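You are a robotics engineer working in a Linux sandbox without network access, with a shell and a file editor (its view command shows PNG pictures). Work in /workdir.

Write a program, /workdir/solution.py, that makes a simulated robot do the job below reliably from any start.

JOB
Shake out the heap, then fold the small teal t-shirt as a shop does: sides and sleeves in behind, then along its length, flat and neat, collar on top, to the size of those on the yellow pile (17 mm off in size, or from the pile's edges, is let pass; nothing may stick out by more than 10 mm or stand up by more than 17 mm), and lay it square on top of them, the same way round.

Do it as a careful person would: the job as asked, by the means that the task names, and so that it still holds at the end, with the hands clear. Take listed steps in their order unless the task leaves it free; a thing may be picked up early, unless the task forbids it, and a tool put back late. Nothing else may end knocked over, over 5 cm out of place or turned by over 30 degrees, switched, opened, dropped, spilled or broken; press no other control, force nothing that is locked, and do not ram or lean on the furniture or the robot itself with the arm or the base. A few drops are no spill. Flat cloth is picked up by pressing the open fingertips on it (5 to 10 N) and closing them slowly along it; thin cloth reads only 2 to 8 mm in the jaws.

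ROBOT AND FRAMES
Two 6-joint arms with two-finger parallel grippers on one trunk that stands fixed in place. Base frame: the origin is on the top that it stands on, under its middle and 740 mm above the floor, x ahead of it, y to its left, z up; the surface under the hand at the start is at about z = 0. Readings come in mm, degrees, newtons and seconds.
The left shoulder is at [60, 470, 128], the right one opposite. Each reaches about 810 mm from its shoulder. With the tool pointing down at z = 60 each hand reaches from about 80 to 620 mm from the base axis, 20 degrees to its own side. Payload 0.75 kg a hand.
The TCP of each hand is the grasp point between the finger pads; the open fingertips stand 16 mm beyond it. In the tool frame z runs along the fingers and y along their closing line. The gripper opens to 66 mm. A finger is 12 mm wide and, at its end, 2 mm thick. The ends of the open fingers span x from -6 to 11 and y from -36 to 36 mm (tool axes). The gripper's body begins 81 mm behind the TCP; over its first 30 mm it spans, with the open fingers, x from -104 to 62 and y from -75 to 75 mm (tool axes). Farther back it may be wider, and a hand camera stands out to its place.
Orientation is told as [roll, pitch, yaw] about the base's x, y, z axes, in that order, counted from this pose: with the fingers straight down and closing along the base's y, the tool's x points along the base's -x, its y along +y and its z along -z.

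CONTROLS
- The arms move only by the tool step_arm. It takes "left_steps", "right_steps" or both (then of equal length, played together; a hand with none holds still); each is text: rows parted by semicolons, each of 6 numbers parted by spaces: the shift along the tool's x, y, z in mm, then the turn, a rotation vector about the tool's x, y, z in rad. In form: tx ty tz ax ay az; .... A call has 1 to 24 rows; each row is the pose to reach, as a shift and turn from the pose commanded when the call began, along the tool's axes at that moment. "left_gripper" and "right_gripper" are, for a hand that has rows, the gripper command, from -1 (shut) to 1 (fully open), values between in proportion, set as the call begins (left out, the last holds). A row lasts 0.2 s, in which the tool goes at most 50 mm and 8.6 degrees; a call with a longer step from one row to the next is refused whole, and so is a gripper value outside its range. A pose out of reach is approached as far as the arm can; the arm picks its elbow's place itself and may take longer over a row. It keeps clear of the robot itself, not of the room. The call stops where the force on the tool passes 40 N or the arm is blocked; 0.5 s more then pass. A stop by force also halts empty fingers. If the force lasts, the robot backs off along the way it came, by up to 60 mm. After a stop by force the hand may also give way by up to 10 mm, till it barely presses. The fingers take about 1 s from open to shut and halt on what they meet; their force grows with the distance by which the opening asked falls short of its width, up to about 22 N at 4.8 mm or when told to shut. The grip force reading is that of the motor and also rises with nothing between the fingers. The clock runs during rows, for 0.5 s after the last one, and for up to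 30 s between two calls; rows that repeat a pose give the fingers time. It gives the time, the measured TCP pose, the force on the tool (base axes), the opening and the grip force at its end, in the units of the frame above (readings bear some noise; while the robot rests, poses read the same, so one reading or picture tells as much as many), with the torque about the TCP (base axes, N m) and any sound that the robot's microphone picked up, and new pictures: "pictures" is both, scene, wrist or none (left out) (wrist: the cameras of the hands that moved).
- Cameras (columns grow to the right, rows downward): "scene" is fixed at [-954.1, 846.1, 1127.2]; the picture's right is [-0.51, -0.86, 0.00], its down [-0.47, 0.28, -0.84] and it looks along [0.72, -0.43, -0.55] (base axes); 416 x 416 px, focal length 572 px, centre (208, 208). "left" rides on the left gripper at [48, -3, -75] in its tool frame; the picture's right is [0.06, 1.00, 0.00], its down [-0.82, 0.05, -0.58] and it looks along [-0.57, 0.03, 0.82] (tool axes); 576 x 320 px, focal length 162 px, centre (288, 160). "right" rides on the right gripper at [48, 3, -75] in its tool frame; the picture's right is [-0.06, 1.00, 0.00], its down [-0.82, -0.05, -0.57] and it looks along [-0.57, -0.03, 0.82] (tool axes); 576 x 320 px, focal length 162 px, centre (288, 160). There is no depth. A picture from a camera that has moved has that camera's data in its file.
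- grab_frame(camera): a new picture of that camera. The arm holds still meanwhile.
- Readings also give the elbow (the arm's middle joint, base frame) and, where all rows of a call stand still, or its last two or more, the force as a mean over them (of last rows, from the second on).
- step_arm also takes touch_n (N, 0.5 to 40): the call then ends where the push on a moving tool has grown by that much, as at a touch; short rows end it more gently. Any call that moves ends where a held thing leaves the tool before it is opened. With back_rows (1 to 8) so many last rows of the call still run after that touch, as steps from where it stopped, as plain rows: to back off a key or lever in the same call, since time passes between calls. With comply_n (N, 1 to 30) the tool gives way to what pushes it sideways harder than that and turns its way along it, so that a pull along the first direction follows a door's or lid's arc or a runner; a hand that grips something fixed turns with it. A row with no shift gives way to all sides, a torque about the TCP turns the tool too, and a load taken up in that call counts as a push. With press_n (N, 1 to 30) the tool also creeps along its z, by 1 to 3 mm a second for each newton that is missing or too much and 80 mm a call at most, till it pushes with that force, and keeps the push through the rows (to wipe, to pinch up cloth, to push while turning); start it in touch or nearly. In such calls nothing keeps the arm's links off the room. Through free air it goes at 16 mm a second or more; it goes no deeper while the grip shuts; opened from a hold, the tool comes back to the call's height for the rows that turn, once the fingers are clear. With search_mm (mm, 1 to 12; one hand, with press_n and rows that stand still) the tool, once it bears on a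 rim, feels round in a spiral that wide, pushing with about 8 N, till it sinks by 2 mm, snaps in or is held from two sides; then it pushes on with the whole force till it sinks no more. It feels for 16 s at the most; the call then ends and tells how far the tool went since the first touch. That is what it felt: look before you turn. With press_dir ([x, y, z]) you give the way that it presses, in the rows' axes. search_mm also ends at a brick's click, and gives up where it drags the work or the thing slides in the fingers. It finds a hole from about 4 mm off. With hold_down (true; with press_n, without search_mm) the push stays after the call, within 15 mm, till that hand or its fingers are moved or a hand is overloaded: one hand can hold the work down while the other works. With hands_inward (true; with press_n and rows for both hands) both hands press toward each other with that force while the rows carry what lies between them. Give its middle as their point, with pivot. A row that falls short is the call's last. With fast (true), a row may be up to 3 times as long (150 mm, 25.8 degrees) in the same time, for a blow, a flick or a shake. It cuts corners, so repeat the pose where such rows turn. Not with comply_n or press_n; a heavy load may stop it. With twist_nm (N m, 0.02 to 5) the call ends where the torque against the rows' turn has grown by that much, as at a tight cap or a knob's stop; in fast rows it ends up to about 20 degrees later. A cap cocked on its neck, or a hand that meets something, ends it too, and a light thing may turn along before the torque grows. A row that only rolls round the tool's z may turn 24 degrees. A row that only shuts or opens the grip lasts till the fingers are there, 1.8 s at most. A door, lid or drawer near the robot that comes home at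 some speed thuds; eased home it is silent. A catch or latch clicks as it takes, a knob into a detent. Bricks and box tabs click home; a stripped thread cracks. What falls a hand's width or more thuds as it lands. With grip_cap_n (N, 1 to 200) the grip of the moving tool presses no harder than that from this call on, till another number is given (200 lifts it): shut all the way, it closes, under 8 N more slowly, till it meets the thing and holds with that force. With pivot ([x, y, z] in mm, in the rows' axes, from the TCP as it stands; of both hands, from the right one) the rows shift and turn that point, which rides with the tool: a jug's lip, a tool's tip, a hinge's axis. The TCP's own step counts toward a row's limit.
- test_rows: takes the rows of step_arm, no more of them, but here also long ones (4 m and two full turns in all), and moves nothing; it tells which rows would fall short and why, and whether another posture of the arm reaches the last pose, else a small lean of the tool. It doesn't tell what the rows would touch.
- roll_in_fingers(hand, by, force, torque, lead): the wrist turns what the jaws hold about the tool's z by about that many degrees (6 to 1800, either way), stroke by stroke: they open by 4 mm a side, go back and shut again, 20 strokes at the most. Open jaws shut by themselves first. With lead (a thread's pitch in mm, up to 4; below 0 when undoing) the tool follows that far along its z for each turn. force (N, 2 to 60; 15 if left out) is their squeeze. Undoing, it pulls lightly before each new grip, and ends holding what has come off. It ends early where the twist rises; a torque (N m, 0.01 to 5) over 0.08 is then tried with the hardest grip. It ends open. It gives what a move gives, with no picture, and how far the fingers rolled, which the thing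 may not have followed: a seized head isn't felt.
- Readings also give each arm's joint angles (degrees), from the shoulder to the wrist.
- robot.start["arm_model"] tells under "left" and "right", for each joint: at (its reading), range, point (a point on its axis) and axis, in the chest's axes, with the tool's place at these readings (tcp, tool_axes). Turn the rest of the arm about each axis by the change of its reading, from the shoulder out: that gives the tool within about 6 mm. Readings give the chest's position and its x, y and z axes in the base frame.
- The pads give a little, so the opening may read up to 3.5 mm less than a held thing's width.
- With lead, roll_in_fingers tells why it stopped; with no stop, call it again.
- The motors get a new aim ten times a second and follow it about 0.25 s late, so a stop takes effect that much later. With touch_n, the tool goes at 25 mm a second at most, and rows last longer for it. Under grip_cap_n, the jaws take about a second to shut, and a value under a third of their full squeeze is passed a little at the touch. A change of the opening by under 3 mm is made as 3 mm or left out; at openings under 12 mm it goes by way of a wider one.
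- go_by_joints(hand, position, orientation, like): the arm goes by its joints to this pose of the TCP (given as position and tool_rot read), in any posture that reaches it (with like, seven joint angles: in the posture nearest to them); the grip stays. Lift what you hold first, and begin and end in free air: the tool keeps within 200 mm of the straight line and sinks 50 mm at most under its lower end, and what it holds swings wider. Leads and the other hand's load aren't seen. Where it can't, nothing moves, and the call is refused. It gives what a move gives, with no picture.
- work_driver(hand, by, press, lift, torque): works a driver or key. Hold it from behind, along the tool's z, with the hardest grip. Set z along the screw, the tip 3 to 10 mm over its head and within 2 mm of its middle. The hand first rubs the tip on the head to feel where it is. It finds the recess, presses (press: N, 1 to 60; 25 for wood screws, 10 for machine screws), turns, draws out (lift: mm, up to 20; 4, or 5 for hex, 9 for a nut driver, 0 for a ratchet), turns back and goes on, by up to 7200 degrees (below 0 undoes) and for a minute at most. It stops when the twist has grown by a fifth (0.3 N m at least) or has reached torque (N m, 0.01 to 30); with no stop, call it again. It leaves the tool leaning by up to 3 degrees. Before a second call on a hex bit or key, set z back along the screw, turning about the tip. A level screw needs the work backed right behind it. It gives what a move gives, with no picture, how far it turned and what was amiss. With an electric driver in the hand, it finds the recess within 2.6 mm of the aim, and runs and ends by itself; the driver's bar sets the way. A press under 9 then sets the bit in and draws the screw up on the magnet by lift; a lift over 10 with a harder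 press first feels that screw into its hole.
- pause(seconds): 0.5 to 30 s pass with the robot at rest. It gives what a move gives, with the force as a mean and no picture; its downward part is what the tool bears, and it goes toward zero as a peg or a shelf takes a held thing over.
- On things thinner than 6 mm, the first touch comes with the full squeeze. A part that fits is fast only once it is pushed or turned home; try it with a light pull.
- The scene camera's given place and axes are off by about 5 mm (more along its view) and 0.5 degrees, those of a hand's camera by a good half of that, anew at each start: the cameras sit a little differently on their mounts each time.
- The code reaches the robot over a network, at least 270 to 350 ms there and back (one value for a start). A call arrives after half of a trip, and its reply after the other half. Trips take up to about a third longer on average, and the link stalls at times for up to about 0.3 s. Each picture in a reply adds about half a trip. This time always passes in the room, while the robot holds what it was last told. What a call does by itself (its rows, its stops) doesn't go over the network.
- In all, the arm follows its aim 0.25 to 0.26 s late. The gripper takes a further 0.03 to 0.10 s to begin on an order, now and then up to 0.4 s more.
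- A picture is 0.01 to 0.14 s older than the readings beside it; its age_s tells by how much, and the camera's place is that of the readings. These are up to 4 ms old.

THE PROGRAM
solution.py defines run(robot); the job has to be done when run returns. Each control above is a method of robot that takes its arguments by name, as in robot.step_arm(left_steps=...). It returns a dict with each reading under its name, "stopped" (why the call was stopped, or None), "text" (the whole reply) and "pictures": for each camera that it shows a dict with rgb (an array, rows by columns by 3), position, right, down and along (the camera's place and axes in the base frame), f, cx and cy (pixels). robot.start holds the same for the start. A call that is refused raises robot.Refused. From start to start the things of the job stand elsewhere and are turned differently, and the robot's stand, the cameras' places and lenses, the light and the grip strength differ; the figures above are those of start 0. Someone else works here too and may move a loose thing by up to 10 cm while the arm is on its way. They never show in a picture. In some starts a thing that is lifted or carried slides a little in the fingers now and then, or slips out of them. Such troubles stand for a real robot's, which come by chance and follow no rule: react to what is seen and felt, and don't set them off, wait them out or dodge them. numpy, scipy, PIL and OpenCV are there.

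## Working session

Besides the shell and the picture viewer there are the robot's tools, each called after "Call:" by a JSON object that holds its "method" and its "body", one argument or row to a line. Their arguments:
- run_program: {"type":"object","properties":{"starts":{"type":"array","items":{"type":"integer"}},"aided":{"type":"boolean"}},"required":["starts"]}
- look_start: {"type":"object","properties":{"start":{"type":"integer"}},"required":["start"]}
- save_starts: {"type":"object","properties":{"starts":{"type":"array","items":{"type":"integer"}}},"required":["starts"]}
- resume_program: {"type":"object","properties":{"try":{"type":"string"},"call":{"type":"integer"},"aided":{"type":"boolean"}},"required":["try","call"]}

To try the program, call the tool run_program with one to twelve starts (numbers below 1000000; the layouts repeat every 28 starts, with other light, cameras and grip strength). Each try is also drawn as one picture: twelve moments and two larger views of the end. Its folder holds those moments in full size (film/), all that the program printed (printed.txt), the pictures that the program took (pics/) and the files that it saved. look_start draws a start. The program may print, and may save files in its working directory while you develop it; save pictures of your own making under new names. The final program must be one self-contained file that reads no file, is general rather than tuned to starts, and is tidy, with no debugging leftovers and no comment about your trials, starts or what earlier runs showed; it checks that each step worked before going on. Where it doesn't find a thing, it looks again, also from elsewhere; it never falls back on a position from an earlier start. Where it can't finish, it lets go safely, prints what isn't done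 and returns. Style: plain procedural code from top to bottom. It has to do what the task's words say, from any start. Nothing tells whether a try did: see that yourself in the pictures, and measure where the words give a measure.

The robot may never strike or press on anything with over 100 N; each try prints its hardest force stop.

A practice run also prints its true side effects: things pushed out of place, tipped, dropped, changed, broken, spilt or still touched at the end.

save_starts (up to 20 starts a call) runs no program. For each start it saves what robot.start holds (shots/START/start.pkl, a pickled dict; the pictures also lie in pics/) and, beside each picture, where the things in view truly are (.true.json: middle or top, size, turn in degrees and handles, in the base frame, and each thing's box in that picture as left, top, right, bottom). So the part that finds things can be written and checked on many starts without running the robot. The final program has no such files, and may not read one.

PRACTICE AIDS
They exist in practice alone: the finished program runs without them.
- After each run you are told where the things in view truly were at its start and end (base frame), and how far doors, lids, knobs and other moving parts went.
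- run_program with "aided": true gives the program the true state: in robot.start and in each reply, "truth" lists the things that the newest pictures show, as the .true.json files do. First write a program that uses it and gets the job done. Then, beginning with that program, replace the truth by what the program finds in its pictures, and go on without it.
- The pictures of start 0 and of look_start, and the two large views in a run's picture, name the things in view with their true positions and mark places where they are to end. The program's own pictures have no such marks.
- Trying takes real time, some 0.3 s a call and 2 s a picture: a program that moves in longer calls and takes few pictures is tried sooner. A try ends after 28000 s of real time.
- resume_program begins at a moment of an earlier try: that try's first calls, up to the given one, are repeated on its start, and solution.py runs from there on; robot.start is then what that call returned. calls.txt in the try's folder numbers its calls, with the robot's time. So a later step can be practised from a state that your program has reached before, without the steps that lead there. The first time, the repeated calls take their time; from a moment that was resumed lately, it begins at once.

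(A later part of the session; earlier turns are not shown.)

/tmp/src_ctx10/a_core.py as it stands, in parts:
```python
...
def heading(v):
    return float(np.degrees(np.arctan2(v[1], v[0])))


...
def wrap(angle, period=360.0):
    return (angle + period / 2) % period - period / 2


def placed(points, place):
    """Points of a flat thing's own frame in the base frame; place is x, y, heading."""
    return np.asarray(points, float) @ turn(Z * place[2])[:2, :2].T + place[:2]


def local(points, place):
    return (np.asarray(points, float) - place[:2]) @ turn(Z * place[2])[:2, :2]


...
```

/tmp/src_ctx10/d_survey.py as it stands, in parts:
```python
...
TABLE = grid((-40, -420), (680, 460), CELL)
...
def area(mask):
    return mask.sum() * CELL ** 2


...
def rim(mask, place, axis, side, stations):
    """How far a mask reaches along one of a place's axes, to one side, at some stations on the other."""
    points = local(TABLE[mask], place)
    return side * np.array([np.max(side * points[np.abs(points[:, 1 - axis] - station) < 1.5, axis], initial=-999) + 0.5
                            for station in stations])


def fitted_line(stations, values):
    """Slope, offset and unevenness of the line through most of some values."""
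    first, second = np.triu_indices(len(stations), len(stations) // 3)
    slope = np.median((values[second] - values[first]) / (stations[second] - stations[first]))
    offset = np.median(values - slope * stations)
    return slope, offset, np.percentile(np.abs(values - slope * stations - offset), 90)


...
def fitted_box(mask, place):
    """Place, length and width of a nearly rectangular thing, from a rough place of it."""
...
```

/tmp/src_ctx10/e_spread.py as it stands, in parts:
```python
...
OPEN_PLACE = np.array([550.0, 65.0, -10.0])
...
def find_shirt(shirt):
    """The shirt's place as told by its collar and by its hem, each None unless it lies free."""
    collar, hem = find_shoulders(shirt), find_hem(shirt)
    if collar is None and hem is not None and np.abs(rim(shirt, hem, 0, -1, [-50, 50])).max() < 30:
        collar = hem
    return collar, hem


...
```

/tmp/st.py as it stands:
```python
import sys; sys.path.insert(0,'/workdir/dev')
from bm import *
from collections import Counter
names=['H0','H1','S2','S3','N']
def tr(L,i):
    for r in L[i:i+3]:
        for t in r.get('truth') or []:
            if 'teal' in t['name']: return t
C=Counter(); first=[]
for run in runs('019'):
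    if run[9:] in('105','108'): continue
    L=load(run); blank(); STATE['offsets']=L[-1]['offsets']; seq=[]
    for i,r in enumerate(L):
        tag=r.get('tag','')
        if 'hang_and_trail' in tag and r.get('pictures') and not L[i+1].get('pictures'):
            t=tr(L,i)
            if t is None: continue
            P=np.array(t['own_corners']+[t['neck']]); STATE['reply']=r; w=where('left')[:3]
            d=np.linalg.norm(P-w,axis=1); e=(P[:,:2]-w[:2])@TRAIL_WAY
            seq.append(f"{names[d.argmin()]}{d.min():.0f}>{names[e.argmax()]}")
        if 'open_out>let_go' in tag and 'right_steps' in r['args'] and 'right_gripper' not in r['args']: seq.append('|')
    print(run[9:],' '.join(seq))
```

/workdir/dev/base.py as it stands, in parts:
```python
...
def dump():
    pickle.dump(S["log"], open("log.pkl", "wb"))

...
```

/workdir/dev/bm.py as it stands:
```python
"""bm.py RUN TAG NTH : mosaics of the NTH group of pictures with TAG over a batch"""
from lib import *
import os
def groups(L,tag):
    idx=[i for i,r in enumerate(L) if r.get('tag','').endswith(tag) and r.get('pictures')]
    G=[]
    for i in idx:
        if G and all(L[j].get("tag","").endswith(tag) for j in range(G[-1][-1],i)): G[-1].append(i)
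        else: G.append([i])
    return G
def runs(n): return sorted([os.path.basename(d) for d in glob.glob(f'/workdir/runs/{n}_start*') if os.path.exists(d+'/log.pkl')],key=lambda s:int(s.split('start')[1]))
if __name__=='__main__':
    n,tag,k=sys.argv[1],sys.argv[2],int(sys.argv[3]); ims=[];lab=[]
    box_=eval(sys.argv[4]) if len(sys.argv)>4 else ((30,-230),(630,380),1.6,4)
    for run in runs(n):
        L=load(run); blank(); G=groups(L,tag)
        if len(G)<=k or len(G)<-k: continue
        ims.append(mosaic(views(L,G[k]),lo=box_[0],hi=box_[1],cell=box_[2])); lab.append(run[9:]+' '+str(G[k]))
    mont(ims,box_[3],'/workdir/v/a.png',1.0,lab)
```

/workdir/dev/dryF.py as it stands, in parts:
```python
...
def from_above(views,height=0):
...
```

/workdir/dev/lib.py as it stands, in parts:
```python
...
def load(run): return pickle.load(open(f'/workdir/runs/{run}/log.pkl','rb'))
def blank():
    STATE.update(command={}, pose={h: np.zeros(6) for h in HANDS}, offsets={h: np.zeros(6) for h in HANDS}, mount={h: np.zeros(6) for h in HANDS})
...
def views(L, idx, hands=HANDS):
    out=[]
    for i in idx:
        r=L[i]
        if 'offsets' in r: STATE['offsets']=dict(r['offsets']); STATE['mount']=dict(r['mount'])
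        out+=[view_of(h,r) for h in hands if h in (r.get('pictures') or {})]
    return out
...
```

View /workdir/v/a.png

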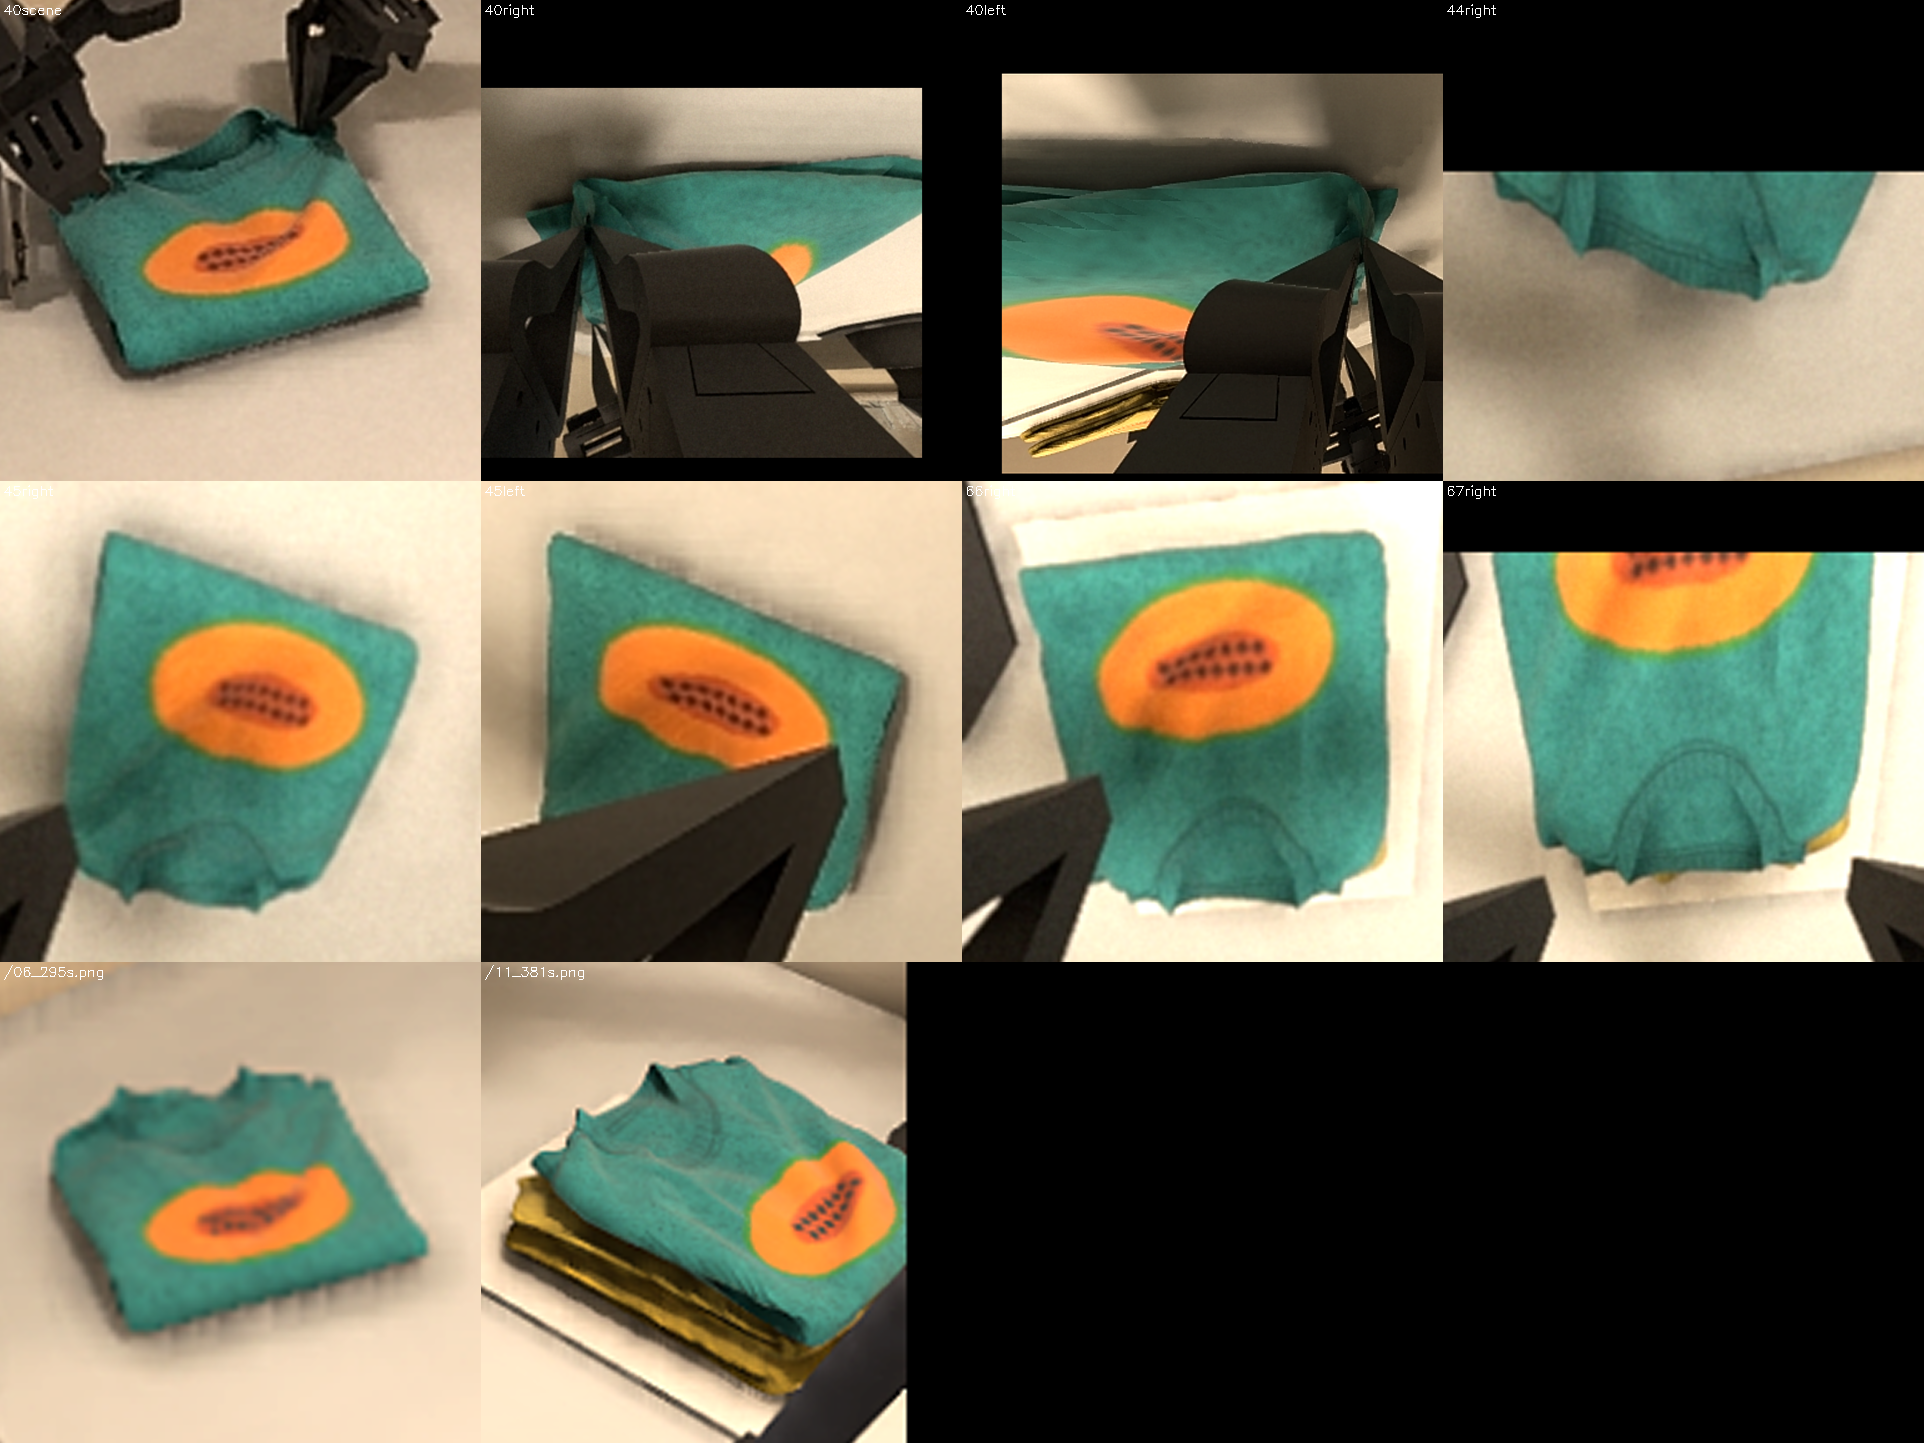

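```bash
cd /workdir/dev; cat > z2.py <<'E'
from pk import *
def box2(mask, place):
    for _ in range(3):
        points = local(TABLE[mask], place)
        low, high = np.percentile(points, [12, 88], axis=0)
        along, across = (np.arange(low[k], high[k], 4.0) for k in (0, 1))
        s = [fitted_line(along, rim(mask, place, 1, side, along))[0] for side in (1, -1)] + [-fitted_line(across, rim(mask, place, 0, -1, across))[0]]
        place = np.r_[placed((low + high) / 2, place), place[2] + np.degrees(np.mean(s))]
    return place[2]+np.degrees(np.array(s)-np.mean(s))
for run in ['034_start137','031_start129','032_start141','032_start147','032_start137','032_start146','032_start144']:
    try: L=load(run)
    except Exception as e: print(run,e); continue
    blank()
    G=[g for g in groups(L,'survey') if 'length' in L[g[0]]['tag']]
    if not G: continue
    g=G[0]; t=[t for t in L[g[-1]]['truth'] if 'teal' in t['name']][0]; C=np.array(t['corners'])[:,:2]
    c=C.mean(0); q=local(C,np.r_[c,-20]); far=C[q[:,0]>0]; near=C[q[:,0]<0]
    print(run,'truth centre',c,'axis',heading(far.mean(0)-near.mean(0)).__round__(1),'fold',wrap(heading(near[0]-near[-1])-90,180).__round__(1),'w',np.linalg.norm(near[0]-near[-1]).round(),np.linalg.norm(far[0]-far[-1]).round(),'near mid',near.mean(0),'top',t['top_z'])
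    V=views(L,g)
    for z in (14,20):
      S=from_above(V,z)
      for k in ('shirt','footprint'):
        p,s=fitted_box(S[k],np.r_[c,-20]); print('   ',z,k,p,s,box2(S[k],p),'near mid',placed([-s[0]/2,0],p))
    G=groups(L,'look_at_pile')
    if len(G)>1:
        g=G[-1]; T=L[g[-1]]['truth']; t=[t for t in T if 'teal' in t['name']][0]; y=[t for t in T if 'yellow' in t['name'] and t['centre'][2]>30][0]
        P=np.r_[y['centre'][:2],y['yaw']+90]; print('  on pile',local(np.array(t['corners'])[:,:2],P).round().tolist(),'neck',local(t['neck'][:2],P),'top',t['top_z'])
        for z in (66,72):
          S=from_above(views(L,g),z)
          for k in ('shirt','footprint'):
            p,s=fitted_box(S[k],P); print('   ',z,k,local(p[:2],P),round(p[2]-P[2],1),s,box2(S[k],p)-P[2])
E
python z2.py
```

```text
034_start137 truth centre [490.   13.2] axis -22.4 fold -21.6 w 185.0 177.0 near mid [401.  50.] top 50.0
    14 shirt [496.2  14.  -18.9] [214.6 200.7] [-15.1 -23.1 -19.9] near mid [394.6  48.7]
    14 footprint [495.5  12.6 -20. ] [213.6 196.8] [-16.9 -23.2 -20.1] near mid [395.1  49.1]
    20 shirt [493.2  13.5 -18.8] [213.  196.1] [-17.2 -20.8 -19.7] near mid [392.4  47.7]
    20 footprint [493.6  14.2 -19.2] [212.1 194.5] [-17.3 -21.5 -20.2] near mid [393.5  49.1]
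  on pile [[-119.0, -93.0], [88.0, -97.0], [99.0, 55.0], [-108.0, 86.0]] neck [ 92.7 -21.5] top 90.0
    66 shirt [-17.1 -11.7] -4.5 [211. 197.] [-0.  -9.4 -1.3]
    66 footprint [-17.8 -11.7] -4.4 [209.5 197. ] [ 0.1 -9.4 -1.3]
    72 shirt [-18.2 -11.5] -4.8 [208.9 193. ] [-0.4 -9.7 -1.3]
    72 footprint [-19.1 -11.5] -4.6 [207.1 192.9] [-0.3 -9.7 -1.3]
031_start129 truth centre [491.2  28.5] axis -18.7 fold -19.8 w 213.0 214.0 near mid [404.  58.] top 39.0
    14 shirt [493.6  27.9 -20.9] [208.7 222.1] [-21.3 -19.6 -19.1] near mid [396.   65.1]
    14 footprint [491.9  26.8 -20.1] [204.9 218.6] [-20.5 -19.8 -19.9] near mid [395.7  62. ]
    20 shirt [490.9  29.7 -18.7] [205.7 223.6] [-21.  -16.3 -18.4] near mid [393.5  62.7]
    20 footprint [489.1  26.9 -19.1] [202.5 211.7] [-21.3 -17.5 -19.9] near mid [393.4  60. ]
  on pile [[89.0, -109.0], [85.0, 116.0], [-104.0, 101.0], [-101.0, -110.0]] neck [ 98.1 -22.6] top 82.0
    66 shirt [-4.9 -4. ] -2.2 [205.5 214.7] [-24.5  -2.7  -0.3]
    66 footprint [-5.4 -5. ] -0.8 [204.2 213.3] [-16.7  -3.   -0.3]
    72 shirt [-6.1 -3.4] -2.2 [200.  210.9] [-0.9 -2.6 -0.5]
    72 footprint [-5.8 -4.6] -0.7 [200.2 208.7] [ 1.3 -2.4 -0.3]
032_start141 truth centre [494.8  25.8] axis -35.3 fold -30.5 w 243.0 157.0 near mid [417.5  80.5] top 38.0
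    14 shirt [496.1  20.8 -37.6] [223.4 212.8] [-45.8 -30.5 -28.2] near mid [407.6  88.9]
    14 footprint [495.9  20.3 -37.5] [222.8 211.8] [-45.9 -30.5 -28.9] near mid [407.5  88.1]
    20 shirt [492.5  21.4 -36.7] [222.3 212.6] [-47.1 -27.4 -27.1] near mid [403.4  87.9]
    20 footprint [493.6  20.2 -36.7] [219.  212.6] [-47.1 -27.5 -28.5] near mid [405.8  85.6]
  on pile [[-124.0, -118.0], [66.0, -107.0], [82.0, 80.0], [-118.0, 116.0]] neck [ 79.1 -20.8] top 85.0
    66 shirt [-21.4 -10.7] -7.7 [215.8 205.8] [-9.9 -4.7  0.4]
    66 footprint [-23.5 -10.4] -7.7 [211.7 205.8] [-9.9 -4.7  0.4]
    72 shirt [-23.6 -10.4] -8.4 [212.2 200.7] [-10.5  -5.3   0.7]
    72 footprint [-24.4 -10.1] -8.5 [210.5 201.1] [-10.4  -5.3   0.7]
032_start147 truth centre [466.2  16.8] axis -21.3 fold -20.6 w 173.0 211.0 near mid [383.5  49. ] top 54.0
    14 shirt [480.8  18.9 -23.4] [209.5 207. ] [-21.1 -27.1 -22.8] near mid [384.7  60.6]
    14 footprint [480.6  19.3 -23.3] [209.1 205.1] [-21.8 -25.6 -22.8] near mid [384.6  60.7]
    20 shirt [479.2  20.  -22.6] [208.2 207.8] [-20.7 -25.8 -22.1] near mid [383.1  60. ]
    20 footprint [478.9  19.8 -23.5] [206.8 199.7] [-24.3 -23.1 -22.8] near mid [384.  61.]
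  on pile [[-121.0, -86.0], [62.0, -128.0], [68.0, 96.0], [-112.0, 77.0]] neck [ 93.3 -40. ] top 91.0
    66 shirt [-13.1  -3.5] 0.3 [210.4 210.8] [ 6.4 -6.8 -2. ]
    66 footprint [-14.9  -3.1] -0.4 [206.8 210.5] [ 6.6 -7.2 -1.8]
    72 shirt [-14.2  -2.8] -0.7 [208.6 206.5] [ 5.9 -7.8 -2.1]
    72 footprint [-16.9  -2.5] -0.9 [203.2 206.7] [ 6.1 -7.9 -2.1]
032_start137 truth centre [470.8   2. ] axis -25.2 fold -26.3 w 192.0 206.0 near mid [396.5  37. ] top 57.0
    14 shirt [482.8   2.4 -31.1] [218.2 223.7] [-30.3 -32.  -25.3] near mid [389.4  58.7]
    14 footprint [483.1   3.2 -30.5] [216.7 224.6] [-30.4 -31.5 -25.3] near mid [389.7  58.1]
    20 shirt [479.9   3.  -29.2] [213.2 224.7] [-26.  -32.3 -25. ] near mid [386.8  55. ]
    20 footprint [479.6   3.4 -27.4] [211.3 221.4] [-25.5 -28.7 -24.1] near mid [385.8  52.1]
```

```bash
cd /workdir/dev; cat sv.py; python sv.py 032 3.2 10 138 143 139 140 136 142; cd ..; for s in 138 143 139 140 136 142; do echo "== $s"; grep -E "^length|SETBACK|READY|>survey" runs/032_start$s/trace.txt | sed -E 's/^\[([0-9]+)\] .*survey t=([0-9.]+).*/S\1/' | tr '\n' ' ' | cut -c1-900; echo; done
```

```text
"""sv.py NNN cell cols starts...: all spread surveys of some starts"""
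from bm import *
ims=[];lab=[]; cell=float(sys.argv[2]); cols=int(sys.argv[3])
STEPS=('open_out','lay_by_hem','lay_by_shoulders','lay_by_sleeves','fold_right','put_down')
for s in sys.argv[4:]:
    s,_,rng=s.partition(':'); a,b=map(int,rng.split('-')) if rng else (1,99)
    L=load(f'{sys.argv[1]}_start{s}'); blank()
    for g in groups(L,'spread>survey')[a:b+1]:
        im=mosaic(views(L,g),lo=(60,-220),hi=(680,400),cell=cell); c=cell
        for t in L[g[-1]].get('truth') or []:
            if 'teal' in t['name']:
                for p,k in zip(t['own_corners']+[t['neck']],'hhABn'): cv2.putText(im,k,(int((400-p[1])/c)-4,int((680-p[0])/c)+4),0,0.5,(0,0,255),2)
        name=lambda i:''.join(x[-5:] for x in (L[i].get('tag','').split('>') if i<len(L) else []) if x in STEPS)
        ims.append(im); lab.append('%s %d %s > %s'%(s,g[0],name(g[0]-1),name(g[-1]+1)))
mont(ims,cols,'/workdir/v/a.png',1.0,lab)
== 138
S8 S9 S10 length 398.3 SETBACK the fingers caught no cloth S41 S42 S43 length 330.7 length 381.2 length 518.5 S106 S107 S108 length 498.6 S138 S139 S140 length 506.5 S170 S171 S172 length 484.0 S202 S203 S204 length 508.2 S234 S235 S236 length 503.8 S265 S266 S267 

== 143
S10 S11 S12 length 483.0 S40 S41 S42 S58 S59 S60 length 463.6 length 501.3 S106 S107 S108 length 466.2 length 489.6 S155 S156 S157 length 467.2 length 472.3 S202 S203 S204 SETBACK the cloth slipped from a hand S218 S219 S220 length 415.5 length 450.8 

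== 139
S8 S9 S10 length 420.4 length 479.1 S56 S57 S58 length 327.8 length 388.8 length 414.3 length 461.5 SETBACK the cloth slipped from a hand S140 S141 S142 length 426.0 length 425.3 length 475.0 S205 S206 S207 length 492.0 S237 S238 S239 S254 S255 S256 READY [153.7, 162.9, -18.9] 

== 140
S8 S9 S10 length 415.8 length 442.0 length 347.0 length 425.3 length 460.5 S106 S107 S108 SETBACK the fingers caught no cloth S123 S124 S125 length 472.5 S156 S157 S158 S175 S176 S177 length 500.3 S208 S209 S210 length 510.6 S240 S241 S242 S258 S259 S260 S276 

== 136
S8 S9 S10 length 439.5 length 481.6 S55 S56 S57 S73 S74 S75 S90 S91 S92 S107 S108 S109 S126 S127 S128 READY [153.5, 170.7, -21.6] S141 S142 S164 S165 S177 S178 S179 S191 S192 SETBACK the sides did not fold in to the pile's width S197 S198 S199 length 460.3 length 492.8 S242 S243 S244 S259 

== 142
S8 S9 S10 length 499.0 S39 S40 S41 S58 S59 S60 length 507.6 S89 S90 S91 length 490.3 S121 S122 S123 S138 S139 S140 S157 S158 S159 SETBACK the fingers caught no cloth S174 S175 S176 S192 S193 S194 READY [154.3, 150.4, -21.8] S208 S209 S237 S238 S252 S253 S265 S266 S267 
```

View /workdir/v/a.png

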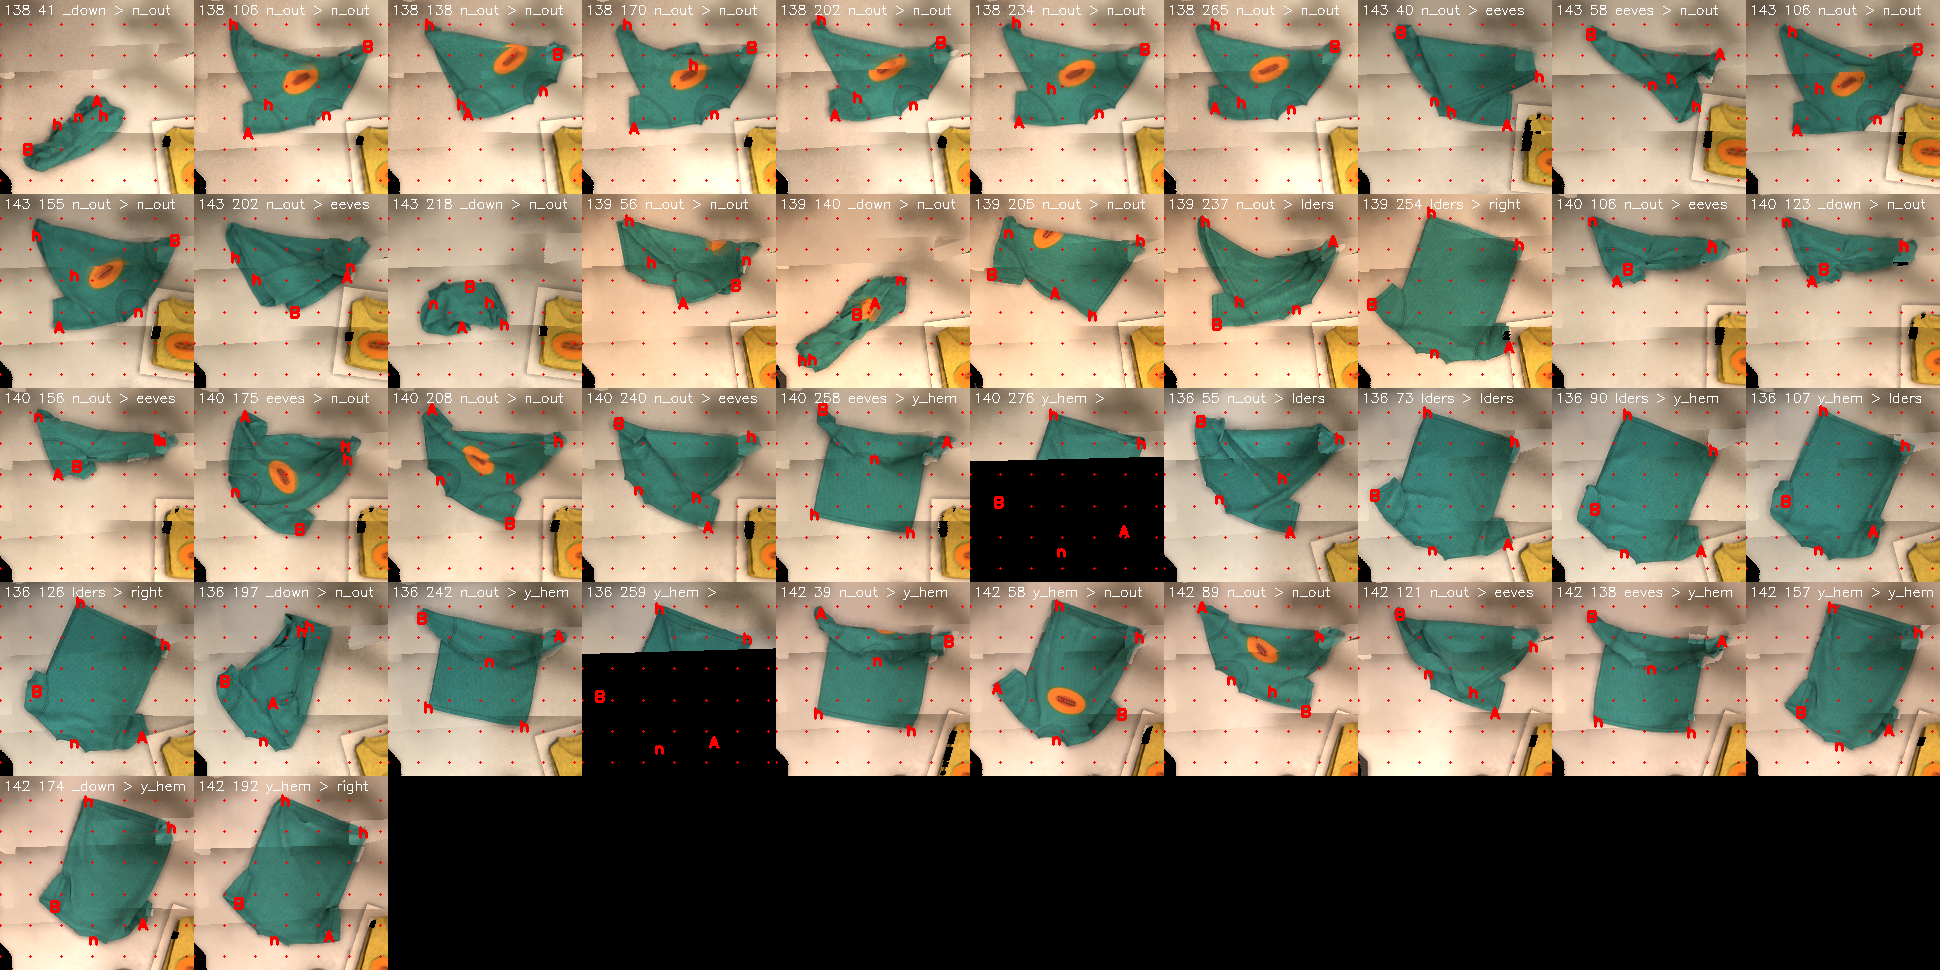

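```bash
cd /workdir/dev; cat > z3.py <<'E'
from bm import *
out=[]
for run in sorted(glob.glob('../runs/032_start*')):
    run=run[8:]; L=load(run); blank()
    for g in groups(L,'spread>survey'):
        prev=L[g[0]-1].get('tag','')
        S=from_above(views(L,g)); t=[t for t in L[g[-1]]['truth'] if 'teal' in t['name']]
        if not t: continue
        t=t[0]; K=np.array(t['own_corners']+[t['neck']])[:,:2]
        pile=[x for x in open(f'../runs/{run}/trace.txt') if x.startswith('pile [')][0]
        out.append(dict(run=run,i=g[0],prev=prev,S=S,K=K,pile=pile))
        if 'open_out' not in prev: continue
        q=local(K,OPEN_PLACE); P=local(TABLE[S['shirt']],OPEN_PLACE)
        name=lambda p:'hhABn'[np.argmin(np.linalg.norm(q-p,axis=1))]
        c,h=find_shirt(S['shirt'])
        print(run[9:],g[0],'L',name([0,200]),'R',name([0,-200]),'area',int(area(S['shirt'])/1000),'deep',int(-P[:,0].min()),'print',int(area(S['print'])),'collar',c,'hem',h, 'near end',name(P[P[:,0].argmin()]))
pickle.dump(out,open('s032.pkl','wb'))
E
python z3.py
```

```text
136 55 L B R h area 109 deep 319 print 0 collar [323.8 237.  -52.9] hem None near end A
136 242 L B R A area 106 deep 315 print 0 collar None hem [669.1  30.2 168.7] near end h
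137 38 L B R A area 105 deep 337 print 0 collar None hem [653.1  59.2 170.7] near end h
137 207 L n R h area 75 deep 248 print 0 collar None hem None near end h
137 258 L n R h area 71 deep 235 print 0 collar None hem None near end A
138 106 L h R B area 89 deep 323 print 6708 collar [302.6 -27.1  33.4] hem None near end A
138 138 L h R B area 81 deep 257 print 6668 collar [ 380.5 -101.7   43. ] hem None near end A
138 170 L h R B area 89 deep 307 print 6172 collar [307.3 -28.3  31.4] hem None near end A
138 202 L h R B area 84 deep 270 print 5188 collar [335.9 -43.   32.5] hem None near end A
138 234 L h R B area 90 deep 291 print 6976 collar [307.4 -17.8  29.2] hem None near end A
138 265 L h R B area 85 deep 268 print 6880 collar [319.7  -8.3  26.7] hem None near end A
139 56 L h R n area 71 deep 224 print 1356 collar None hem None near end A
139 205 L n R h area 86 deep 255 print 4320 collar None hem None near end h
139 237 L h R A area 82 deep 321 print 92 collar [299.9 -28.8  31.6] hem None near end B
140 106 L n R h area 49 deep 178 print 0 collar None hem None near end A
140 156 L n R h area 50 deep 182 print 0 collar None hem None near end A
140 208 L A R h area 90 deep 294 print 5232 collar [375.7 242.  -56.2] hem None near end B
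140 240 L B R h area 92 deep 301 print 0 collar None hem None near end A
141 38 L B R A area 108 deep 330 print 0 collar None hem [657.9  56.2 169.9] near end h
142 39 L A R B area 103 deep 326 print 332 collar None hem [659.7  37.6 170.9] near end h
142 89 L A R h area 85 deep 257 print 5544 collar [363.7 195.8 -45.4] hem None near end B
142 121 L B R h area 83 deep 264 print 0 collar None hem None near end A
143 40 L B R h area 87 deep 255 print 0 collar None hem None near end h
143 106 L h R B area 95 deep 320 print 6408 collar None hem None near end A
143 155 L h R B area 102 deep 325 print 7020 collar None hem None near end A
143 202 L h R n area 79 deep 248 print 0 collar None hem None near end B
144 38 L B R A area 108 deep 331 print 0 collar None hem [656.9  49.2 171.2] near end h
144 199 L h R n area 66 deep 222 print 0 collar None hem None near end h
144 247 L h R A area 87 deep 336 print 0 collar None hem None near end B
145 39 L B R A area 107 deep 341 print 0 collar None hem [646.6  45.6 169.1] near end h
146 40 L B R A area 110 deep 327 print 0 collar None hem [659.1  45.8 170. ] near end h
146 182 L A R B area 116 deep 350 print 12 collar None hem [644.5  64.2 173.1] near end h
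146 247 L h R B area 99 deep 311 print 7156 collar [295.6 -16.8  29.1] hem None near end A
146 279 L h R B area 35 deep 132 print 0 collar None hem None near end h
147 37 L B R h area 74 deep 228 print 0 collar None hem None near end A
```

```bash
cd /workdir; for s in 136 137 139 141 142 144 145 146 147; do grep -E "^ready|^READY" runs/032_start$s/trace.txt | sed "s/^/$s /"; done; grep -h -B3 -A1 "SETBACK" runs/032_start{138,139,140,142,143}/trace.txt | cut -c1-220
```

```text
136 ready? [316.5, 237.9, -46.3] astray [171.5, 64.9, -25.2] err 115.0 at [352.3, 158.0] sleeves 234.2 print 0.0
136 ready? [145.4, 172.4, -18.4] astray [0.4, -0.6, 2.7] err 0.3 at [0.0, 52.0] sleeves 235.6 print 0.0
136 ready? [137.3, 184.5, -22.6] astray [-7.7, 11.5, -1.5] err -1.9 at [0.0, 52.0] sleeves 183.4 print 0.0
136 ready? [149.4, 184.9, -22.2] astray [4.4, 11.9, -1.1] err -7.2 at [3.2, 57.2] sleeves 179.4 print 0.0
136 ready? [154.9, 187.3, -24.3] astray [9.9, 14.3, -3.2] err -8.1 at [3.2, 57.2] sleeves 196.6 print 0.0
136 READY [153.5, 170.7, -21.6]
137 ready? [163.4, 132.4, 338.9] astray [18.4, -7.6, 358.9] err -3.9 at [3.2, 57.2] sleeves 219.5 print 0.0
137 READY [164.0, 132.5, -21.1]
139 ready? [301.3, -29.5, 32.2] astray [156.3, -196.5, 53.1] err 176.0 at [340.2, -158.0] sleeves 220.3 print 92.0
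139 ready? [152.6, 166.3, -19.5] astray [7.6, -0.7, 1.4] err -8.5 at [437.0, 109.4] sleeves 227.7 print 0.0
139 READY [153.7, 162.9, -18.9]
141 ready? [169.9, 157.3, 336.0] astray [24.9, 11.3, 356.2] err -3.1 at [0.0, 52.0] sleeves 229.5 print 0.0
141 READY [171.2, 158.0, -24.2]
142 ready? [364.1, 196.8, -47.0] astray [219.1, 56.8, -27.0] err 128.7 at [437.0, 18.2] sleeves 234.2 print 5544.0
142 ready? [153.3, 100.3, 344.3] astray [8.3, -39.7, 364.3] err 6.2 at [33.9, -119.2] sleeves 153.1 print 0.0
142 ready? [153.4, 109.9, 342.6] astray [8.4, -30.1, 362.6] err 2.4 at [33.9, -119.2] sleeves 157.8 print 0.0
142 ready? [155.1, 149.4, 338.2] astray [10.1, 9.4, 358.2] err -10.4 at [14.0, 0.0] sleeves 199.0 print 0.0
142 READY [154.3, 150.4, -21.8]
144 ready? [146.5, 112.7, -17.8] astray [1.5, -27.3, 2.2] err 7.3 at [231.3, -158.0] sleeves 158.6 print 0.0
144 ready? [151.5, 132.2, 340.4] astray [6.5, -7.8, 360.4] err 4.5 at [0.0, 52.0] sleeves 163.8 print 0.0
144 ready? [142.9, 133.6, 340.0] astray [-2.1, -6.4, 360.0] err -4.6 at [3.2, 57.2] sleeves 199.8 print 0.0
144 READY [146.2, 137.7, -20.9]
145 ready? [168.4, 152.4, 337.1] astray [23.4, 3.4, 357.4] err 3.3 at [0.0, 52.0] sleeves 221.3 print 0.0
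145 ready? [147.6, 125.8, -16.7] astray [2.6, -23.2, 3.6] err 9.9 at [0.0, 52.0] sleeves 225.5 print 0.0
145 ready? [138.8, 172.5, -21.7] astray [-6.2, 23.5, -1.4] err -3.2 at [0.0, -52.0] sleeves 231.3 print 0.0
145 READY [141.7, 155.8, -19.2]
146 ready? [148.7, 123.4, 341.7] astray [3.7, -25.6, 362.0] err -4.9 at [0.0, 52.0] sleeves 207.4 print 0.0
146 READY [148.0, 125.3, -18.4]
146 ready? [159.2, 136.1, -18.6] astray [14.2, -12.9, 1.7] err -8.1 at [33.9, -119.2] sleeves 178.5 print 7892.0
146 ready? [294.4, -16.9, 27.6] astray [149.4, -165.9, 47.9] err 132.7 at [346.3, -158.0] sleeves 235.5 print 7156.0
147 ready? [152.7, 141.6, 339.8] astray [7.7, 1.6, 359.8] err -7.1 at [9.0, -38.0] sleeves 199.7 print 0.0
147 READY [152.4, 141.8, -19.9]
[34] lay_better>open_out>pinch_end>pinch>let_go t=90.1 real=608 l:[337, 40, 1, -5, -1, 79] F[1, -2, 3] o21.9 g0 
[35] lay_better>open_out>pinch_end>pinch>let_go t=91.3 real=623 l:[343, 32, 7, -6, -1, 79] F[-6, 9, 0] o22.1 g0 
[36] lay_better>open_out>pinch_end>pinch>let_go t=92.8 real=636 l:[344, 31, 117, -5, -1, 79] F[1, -2, -3] o22.1 g0 
SETBACK the fingers caught no cloth
[37] do_job>spread>put_down t=94.0 real=637 l:[344, 31, 121, -5, -1, 79] F[-1, 1, -3] o30.1 g0 
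--
[133] spread>lay_better>open_out>pinch_end>pinch>nip t=322.8 real=2292 l:[420, -5, 7, 10, -26, 59] F[11, -9, 8] o48.3 g2 
[134] spread>lay_better>open_out>pinch_end>pinch>nip t=325.1 real=2327 l:[397, 5, 7, 10, -26, 59] F[7, -5, 10] o1.5 g30 
[135] do_job>spread>lay_better>open_out>hang_and_trail t=327.3 real=2350 l:[390, 7, 130, 10, -26, 58] F[-3, 4, -2] o0.0 g21 STOP stopped in row 4 (left hand): the held thing left the tool; the commanded pose is now the m
SETBACK the cloth slipped from a hand
[136] do_job>spread>put_down t=328.8 real=2351 l:[390, 7, 130, 10, -26, 58] F[-4, 4, -1] o30.0 g0 
--
[116] spread>lay_better>lay_by_sleeves>pinch>let_go t=279.8 real=2088 l:[457, 199, 3, 6, -2, -65] F[-6, 5, 6] o22.0 g0 r:[498, -124, 5, 2, 5, 15] F[-6, -4, 8] o21.5 g0 
[117] spread>lay_better>lay_by_sleeves>pinch>let_go t=281.1 real=2108 l:[447, 206, 3, 5, -2, -65] F[8, -6, 2] o22.4 g1 r:[499, -131, 5, 2, 5, 14] F[8, 8, 6] o21.5 g0 
[118] spread>lay_better>lay_by_sleeves>pinch>let_go t=282.8 real=2134 l:[444, 210, 118, 3, -2, -64] F[0, -1, -5] o22.2 g0 r:[499, -141, 116, 2, 5, 14] F[10, 7, 1] o22.0 g0 
SETBACK the fingers caught no cloth
[119] do_job>spread>put_down t=284.2 real=2136 l:[445, 210, 119, 4, -2, -64] F[1, 0, -4] o30.2 g0 
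--
[167] spread>lay_better>lay_by_hem>pinch>let_go t=415.6 real=2667 l:[584, 115, 10, 30, -24, 29] F[3, -1, 11] o21.8 g0 r:[502, -131, 5, 4, 10, -40] F[5, 2, 9] o21.8 g0 
[168] spread>lay_better>lay_by_hem>pinch>let_go t=416.9 real=2676 l:[591, 112, 11, 29, -24, 30] F[-9, 3, 6] o21.8 g0 r:[511, -139, 7, 2, 10, -41] F[-9, -6, 0] o22.1 g0 
[169] spread>lay_better>lay_by_hem>pinch>let_go t=418.4 real=2684 l:[588, 115, 111, 29, -25, 29] F[0, -1, -3] o22.1 g0 r:[512, -138, 116, 7, 10, -40] F[1, 0, -4] o22.1 g0 
SETBACK the fingers caught no cloth
[170] do_job>spread>put_down t=419.6 real=2686 l:[589, 115, 112, 29, -25, 29] F[-1, -1, -3] o30.0 g0 
--
[210] do_job>spread>lay_better>lay_by_sleeves>pinch>nip t=516.7 real=4203 l:[355, 166, 2, 6, 2, 80] F[-4, 4, 9] o0.8 g22 r:[512, -136, 3, 3, 5, 25] F[-8, -6, 8] o1.9 g22 
[211] do_job>spread>lay_better>lay_by_sleeves t=518.4 real=4251 l:[355, 169, 133, 5, 2, 79] F[2, 0, -3] o0.8 g22 r:[505, -130, 126, 9, 5, 26] F[3, 2, -3] o1.8 g22 
[212] spread>lay_better>lay_by_sleeves>lay_between>shake t=521.5 real=4321 l:[294, 273, 467, 27, 0, 48] F[-3, 3, -7] o0.6 g23 r:[297, -64, 454, 46, -1, -22] F[0, -1, -4] o1.4 g22 
SETBACK the cloth slipped from a hand
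[213] do_job>spread>put_down t=523.8 real=4393 l:[294, 273, 467, 27, 0, 48] F[-1, 1, -3] o29.8 g0 
```

```bash
cd /workdir/dev; cat > z4.py <<'E'
from bm import *
for run in sorted(glob.glob('../runs/0[123][0-9]_start*')):
    run=run[8:]
    if int(run[:3])<14: continue
    try: L=load(run)
    except Exception: continue
    last={}
    for i,r in enumerate(L):
        for t in r.get('truth') or []:
            if 'board' in t['name'] or 'basket' in t['name']:
                p=np.r_[t['centre'][:2],t['yaw']]
                if t['name'] in last and np.abs(p-last[t['name']][0])[:2].max()>6:
                    j=last[t['name']][1]
                    print(run,t['name'],last[t['name']][0],'->',p,'between',j,L[j].get('t'),L[j].get('tag','')[-40:],'and',i,r.get('t'),r.get('tag','')[-40:])
                last[t['name']]=(p,i)
E
python z4.py
```

```text
019_start105 washing basket [327. 443. 171.] -> [334. 445. 170.] between 185 458.4 spread>open_out>pinch_end>pinch and 186 459.8 spread>open_out>pinch_end>pinch
019_start105 washing basket [337. 444. 170.] -> [351. 431. 169.] between 187 461.3 spread>open_out>pinch_end>pinch and 188 463.6 spread>open_out>pinch_end>pinch
022_start123 right ironing board [ 150. -230. -104.] -> [ 148. -222. -103.] between 7 201.3 fold_right>turn_over>pinch>nip and 8 203.3 fold_right>turn_over>pinch>nip
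025_start124 right ironing board [ 188. -227. -107.] -> [ 186. -205. -109.] between 120 331.0 spread>open_out>pinch_end>pinch>nip and 121 333.4 spread>open_out>pinch_end>pinch>nip
025_start126 right ironing board [ 159. -187.  -92.] -> [ 162. -154.  -86.] between 116 295.9 fold_right>turn_over>pinch>nip and 117 298.0 fold_right>turn_over>pinch>nip
025_start128 right ironing board [ 112. -228.  -86.] -> [ 117. -209.  -82.] between 95 244.1 fold_right>turn_over>pinch>nip and 96 246.2 fold_right>turn_over>pinch>nip
025_start130 right ironing board [ 173. -228. -105.] -> [ 172. -221. -105.] between 107 288.6 fold_right>turn_over>pinch>nip and 108 290.0 fold_right>turn_over>pinch>nip
025_start130 right ironing board [ 172. -221. -105.] -> [ 175. -202. -104.] between 108 290.0 fold_right>turn_over>pinch>nip and 109 292.1 fold_right>turn_over>pinch>nip
025_start131 right ironing board [ 199. -241. -102.] -> [ 199. -233. -102.] between 118 309.8 fold_right>turn_over>pinch>nip and 119 311.2 fold_right>turn_over>pinch>nip
025_start131 right ironing board [ 199. -233. -102.] -> [ 198. -207. -101.] between 119 311.2 fold_right>turn_over>pinch>nip and 120 313.2 fold_right>turn_over>pinch>nip
025_start131 right ironing board [ 198. -206. -101.] -> [ 198. -218. -102.] between 121 314.2 fold_right>turn_over>pinch and 122 315.4 fold_right>turn_over>pinch>nip
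025_start131 right ironing board [ 198. -218. -102.] -> [ 198. -228. -102.] between 122 315.4 fold_right>turn_over>pinch>nip and 123 316.9 fold_right>turn_over>pinch>nip
025_start131 right ironing board [ 197. -226. -101.] -> [ 195. -219. -101.] between 124 318.3 fold_right>turn_over>pinch>nip and 125 319.7 fold_right>turn_over>pinch>nip
025_start131 right ironing board [ 195. -219. -101.] -> [ 192. -198. -100.] between 125 319.7 fold_right>turn_over>pinch>nip and 126 321.9 fold_right>turn_over>pinch>nip
025_start132 right ironing board [ 194. -171.  -90.] -> [ 205. -168.  -92.] between 62 163.0 spread>lay_better>lay_by_hem>pinch>nip and 63 165.1 spread>lay_better>lay_by_hem>pinch>nip
025_start135 right ironing board [ 150. -221. -111.] -> [ 150. -189. -109.] between 131 347.2 fold_right>turn_over>pinch>nip and 132 349.4 fold_right>turn_over>pinch>nip
025_start135 right ironing board [ 150. -189. -109.] -> [ 150. -182. -108.] between 132 349.4 fold_right>turn_over>pinch>nip and 133 353.8 fold_right>turn_over
032_start143 right ironing board [ 199. -215.  -95.] -> [ 225. -181.  -98.] between 48 137.2 read>lay_better>lay_by_sleeves>pinch>nip and 49 139.5 read>lay_better>lay_by_sleeves>pinch>nip
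032_start146 right ironing board [ 172. -222. -110.] -> [ 185. -221. -113.] between 65 170.9 b>retried>fold_right>turn_over>pinch>nip and 66 173.0 b>retried>fold_right>turn_over>pinch>nip
```

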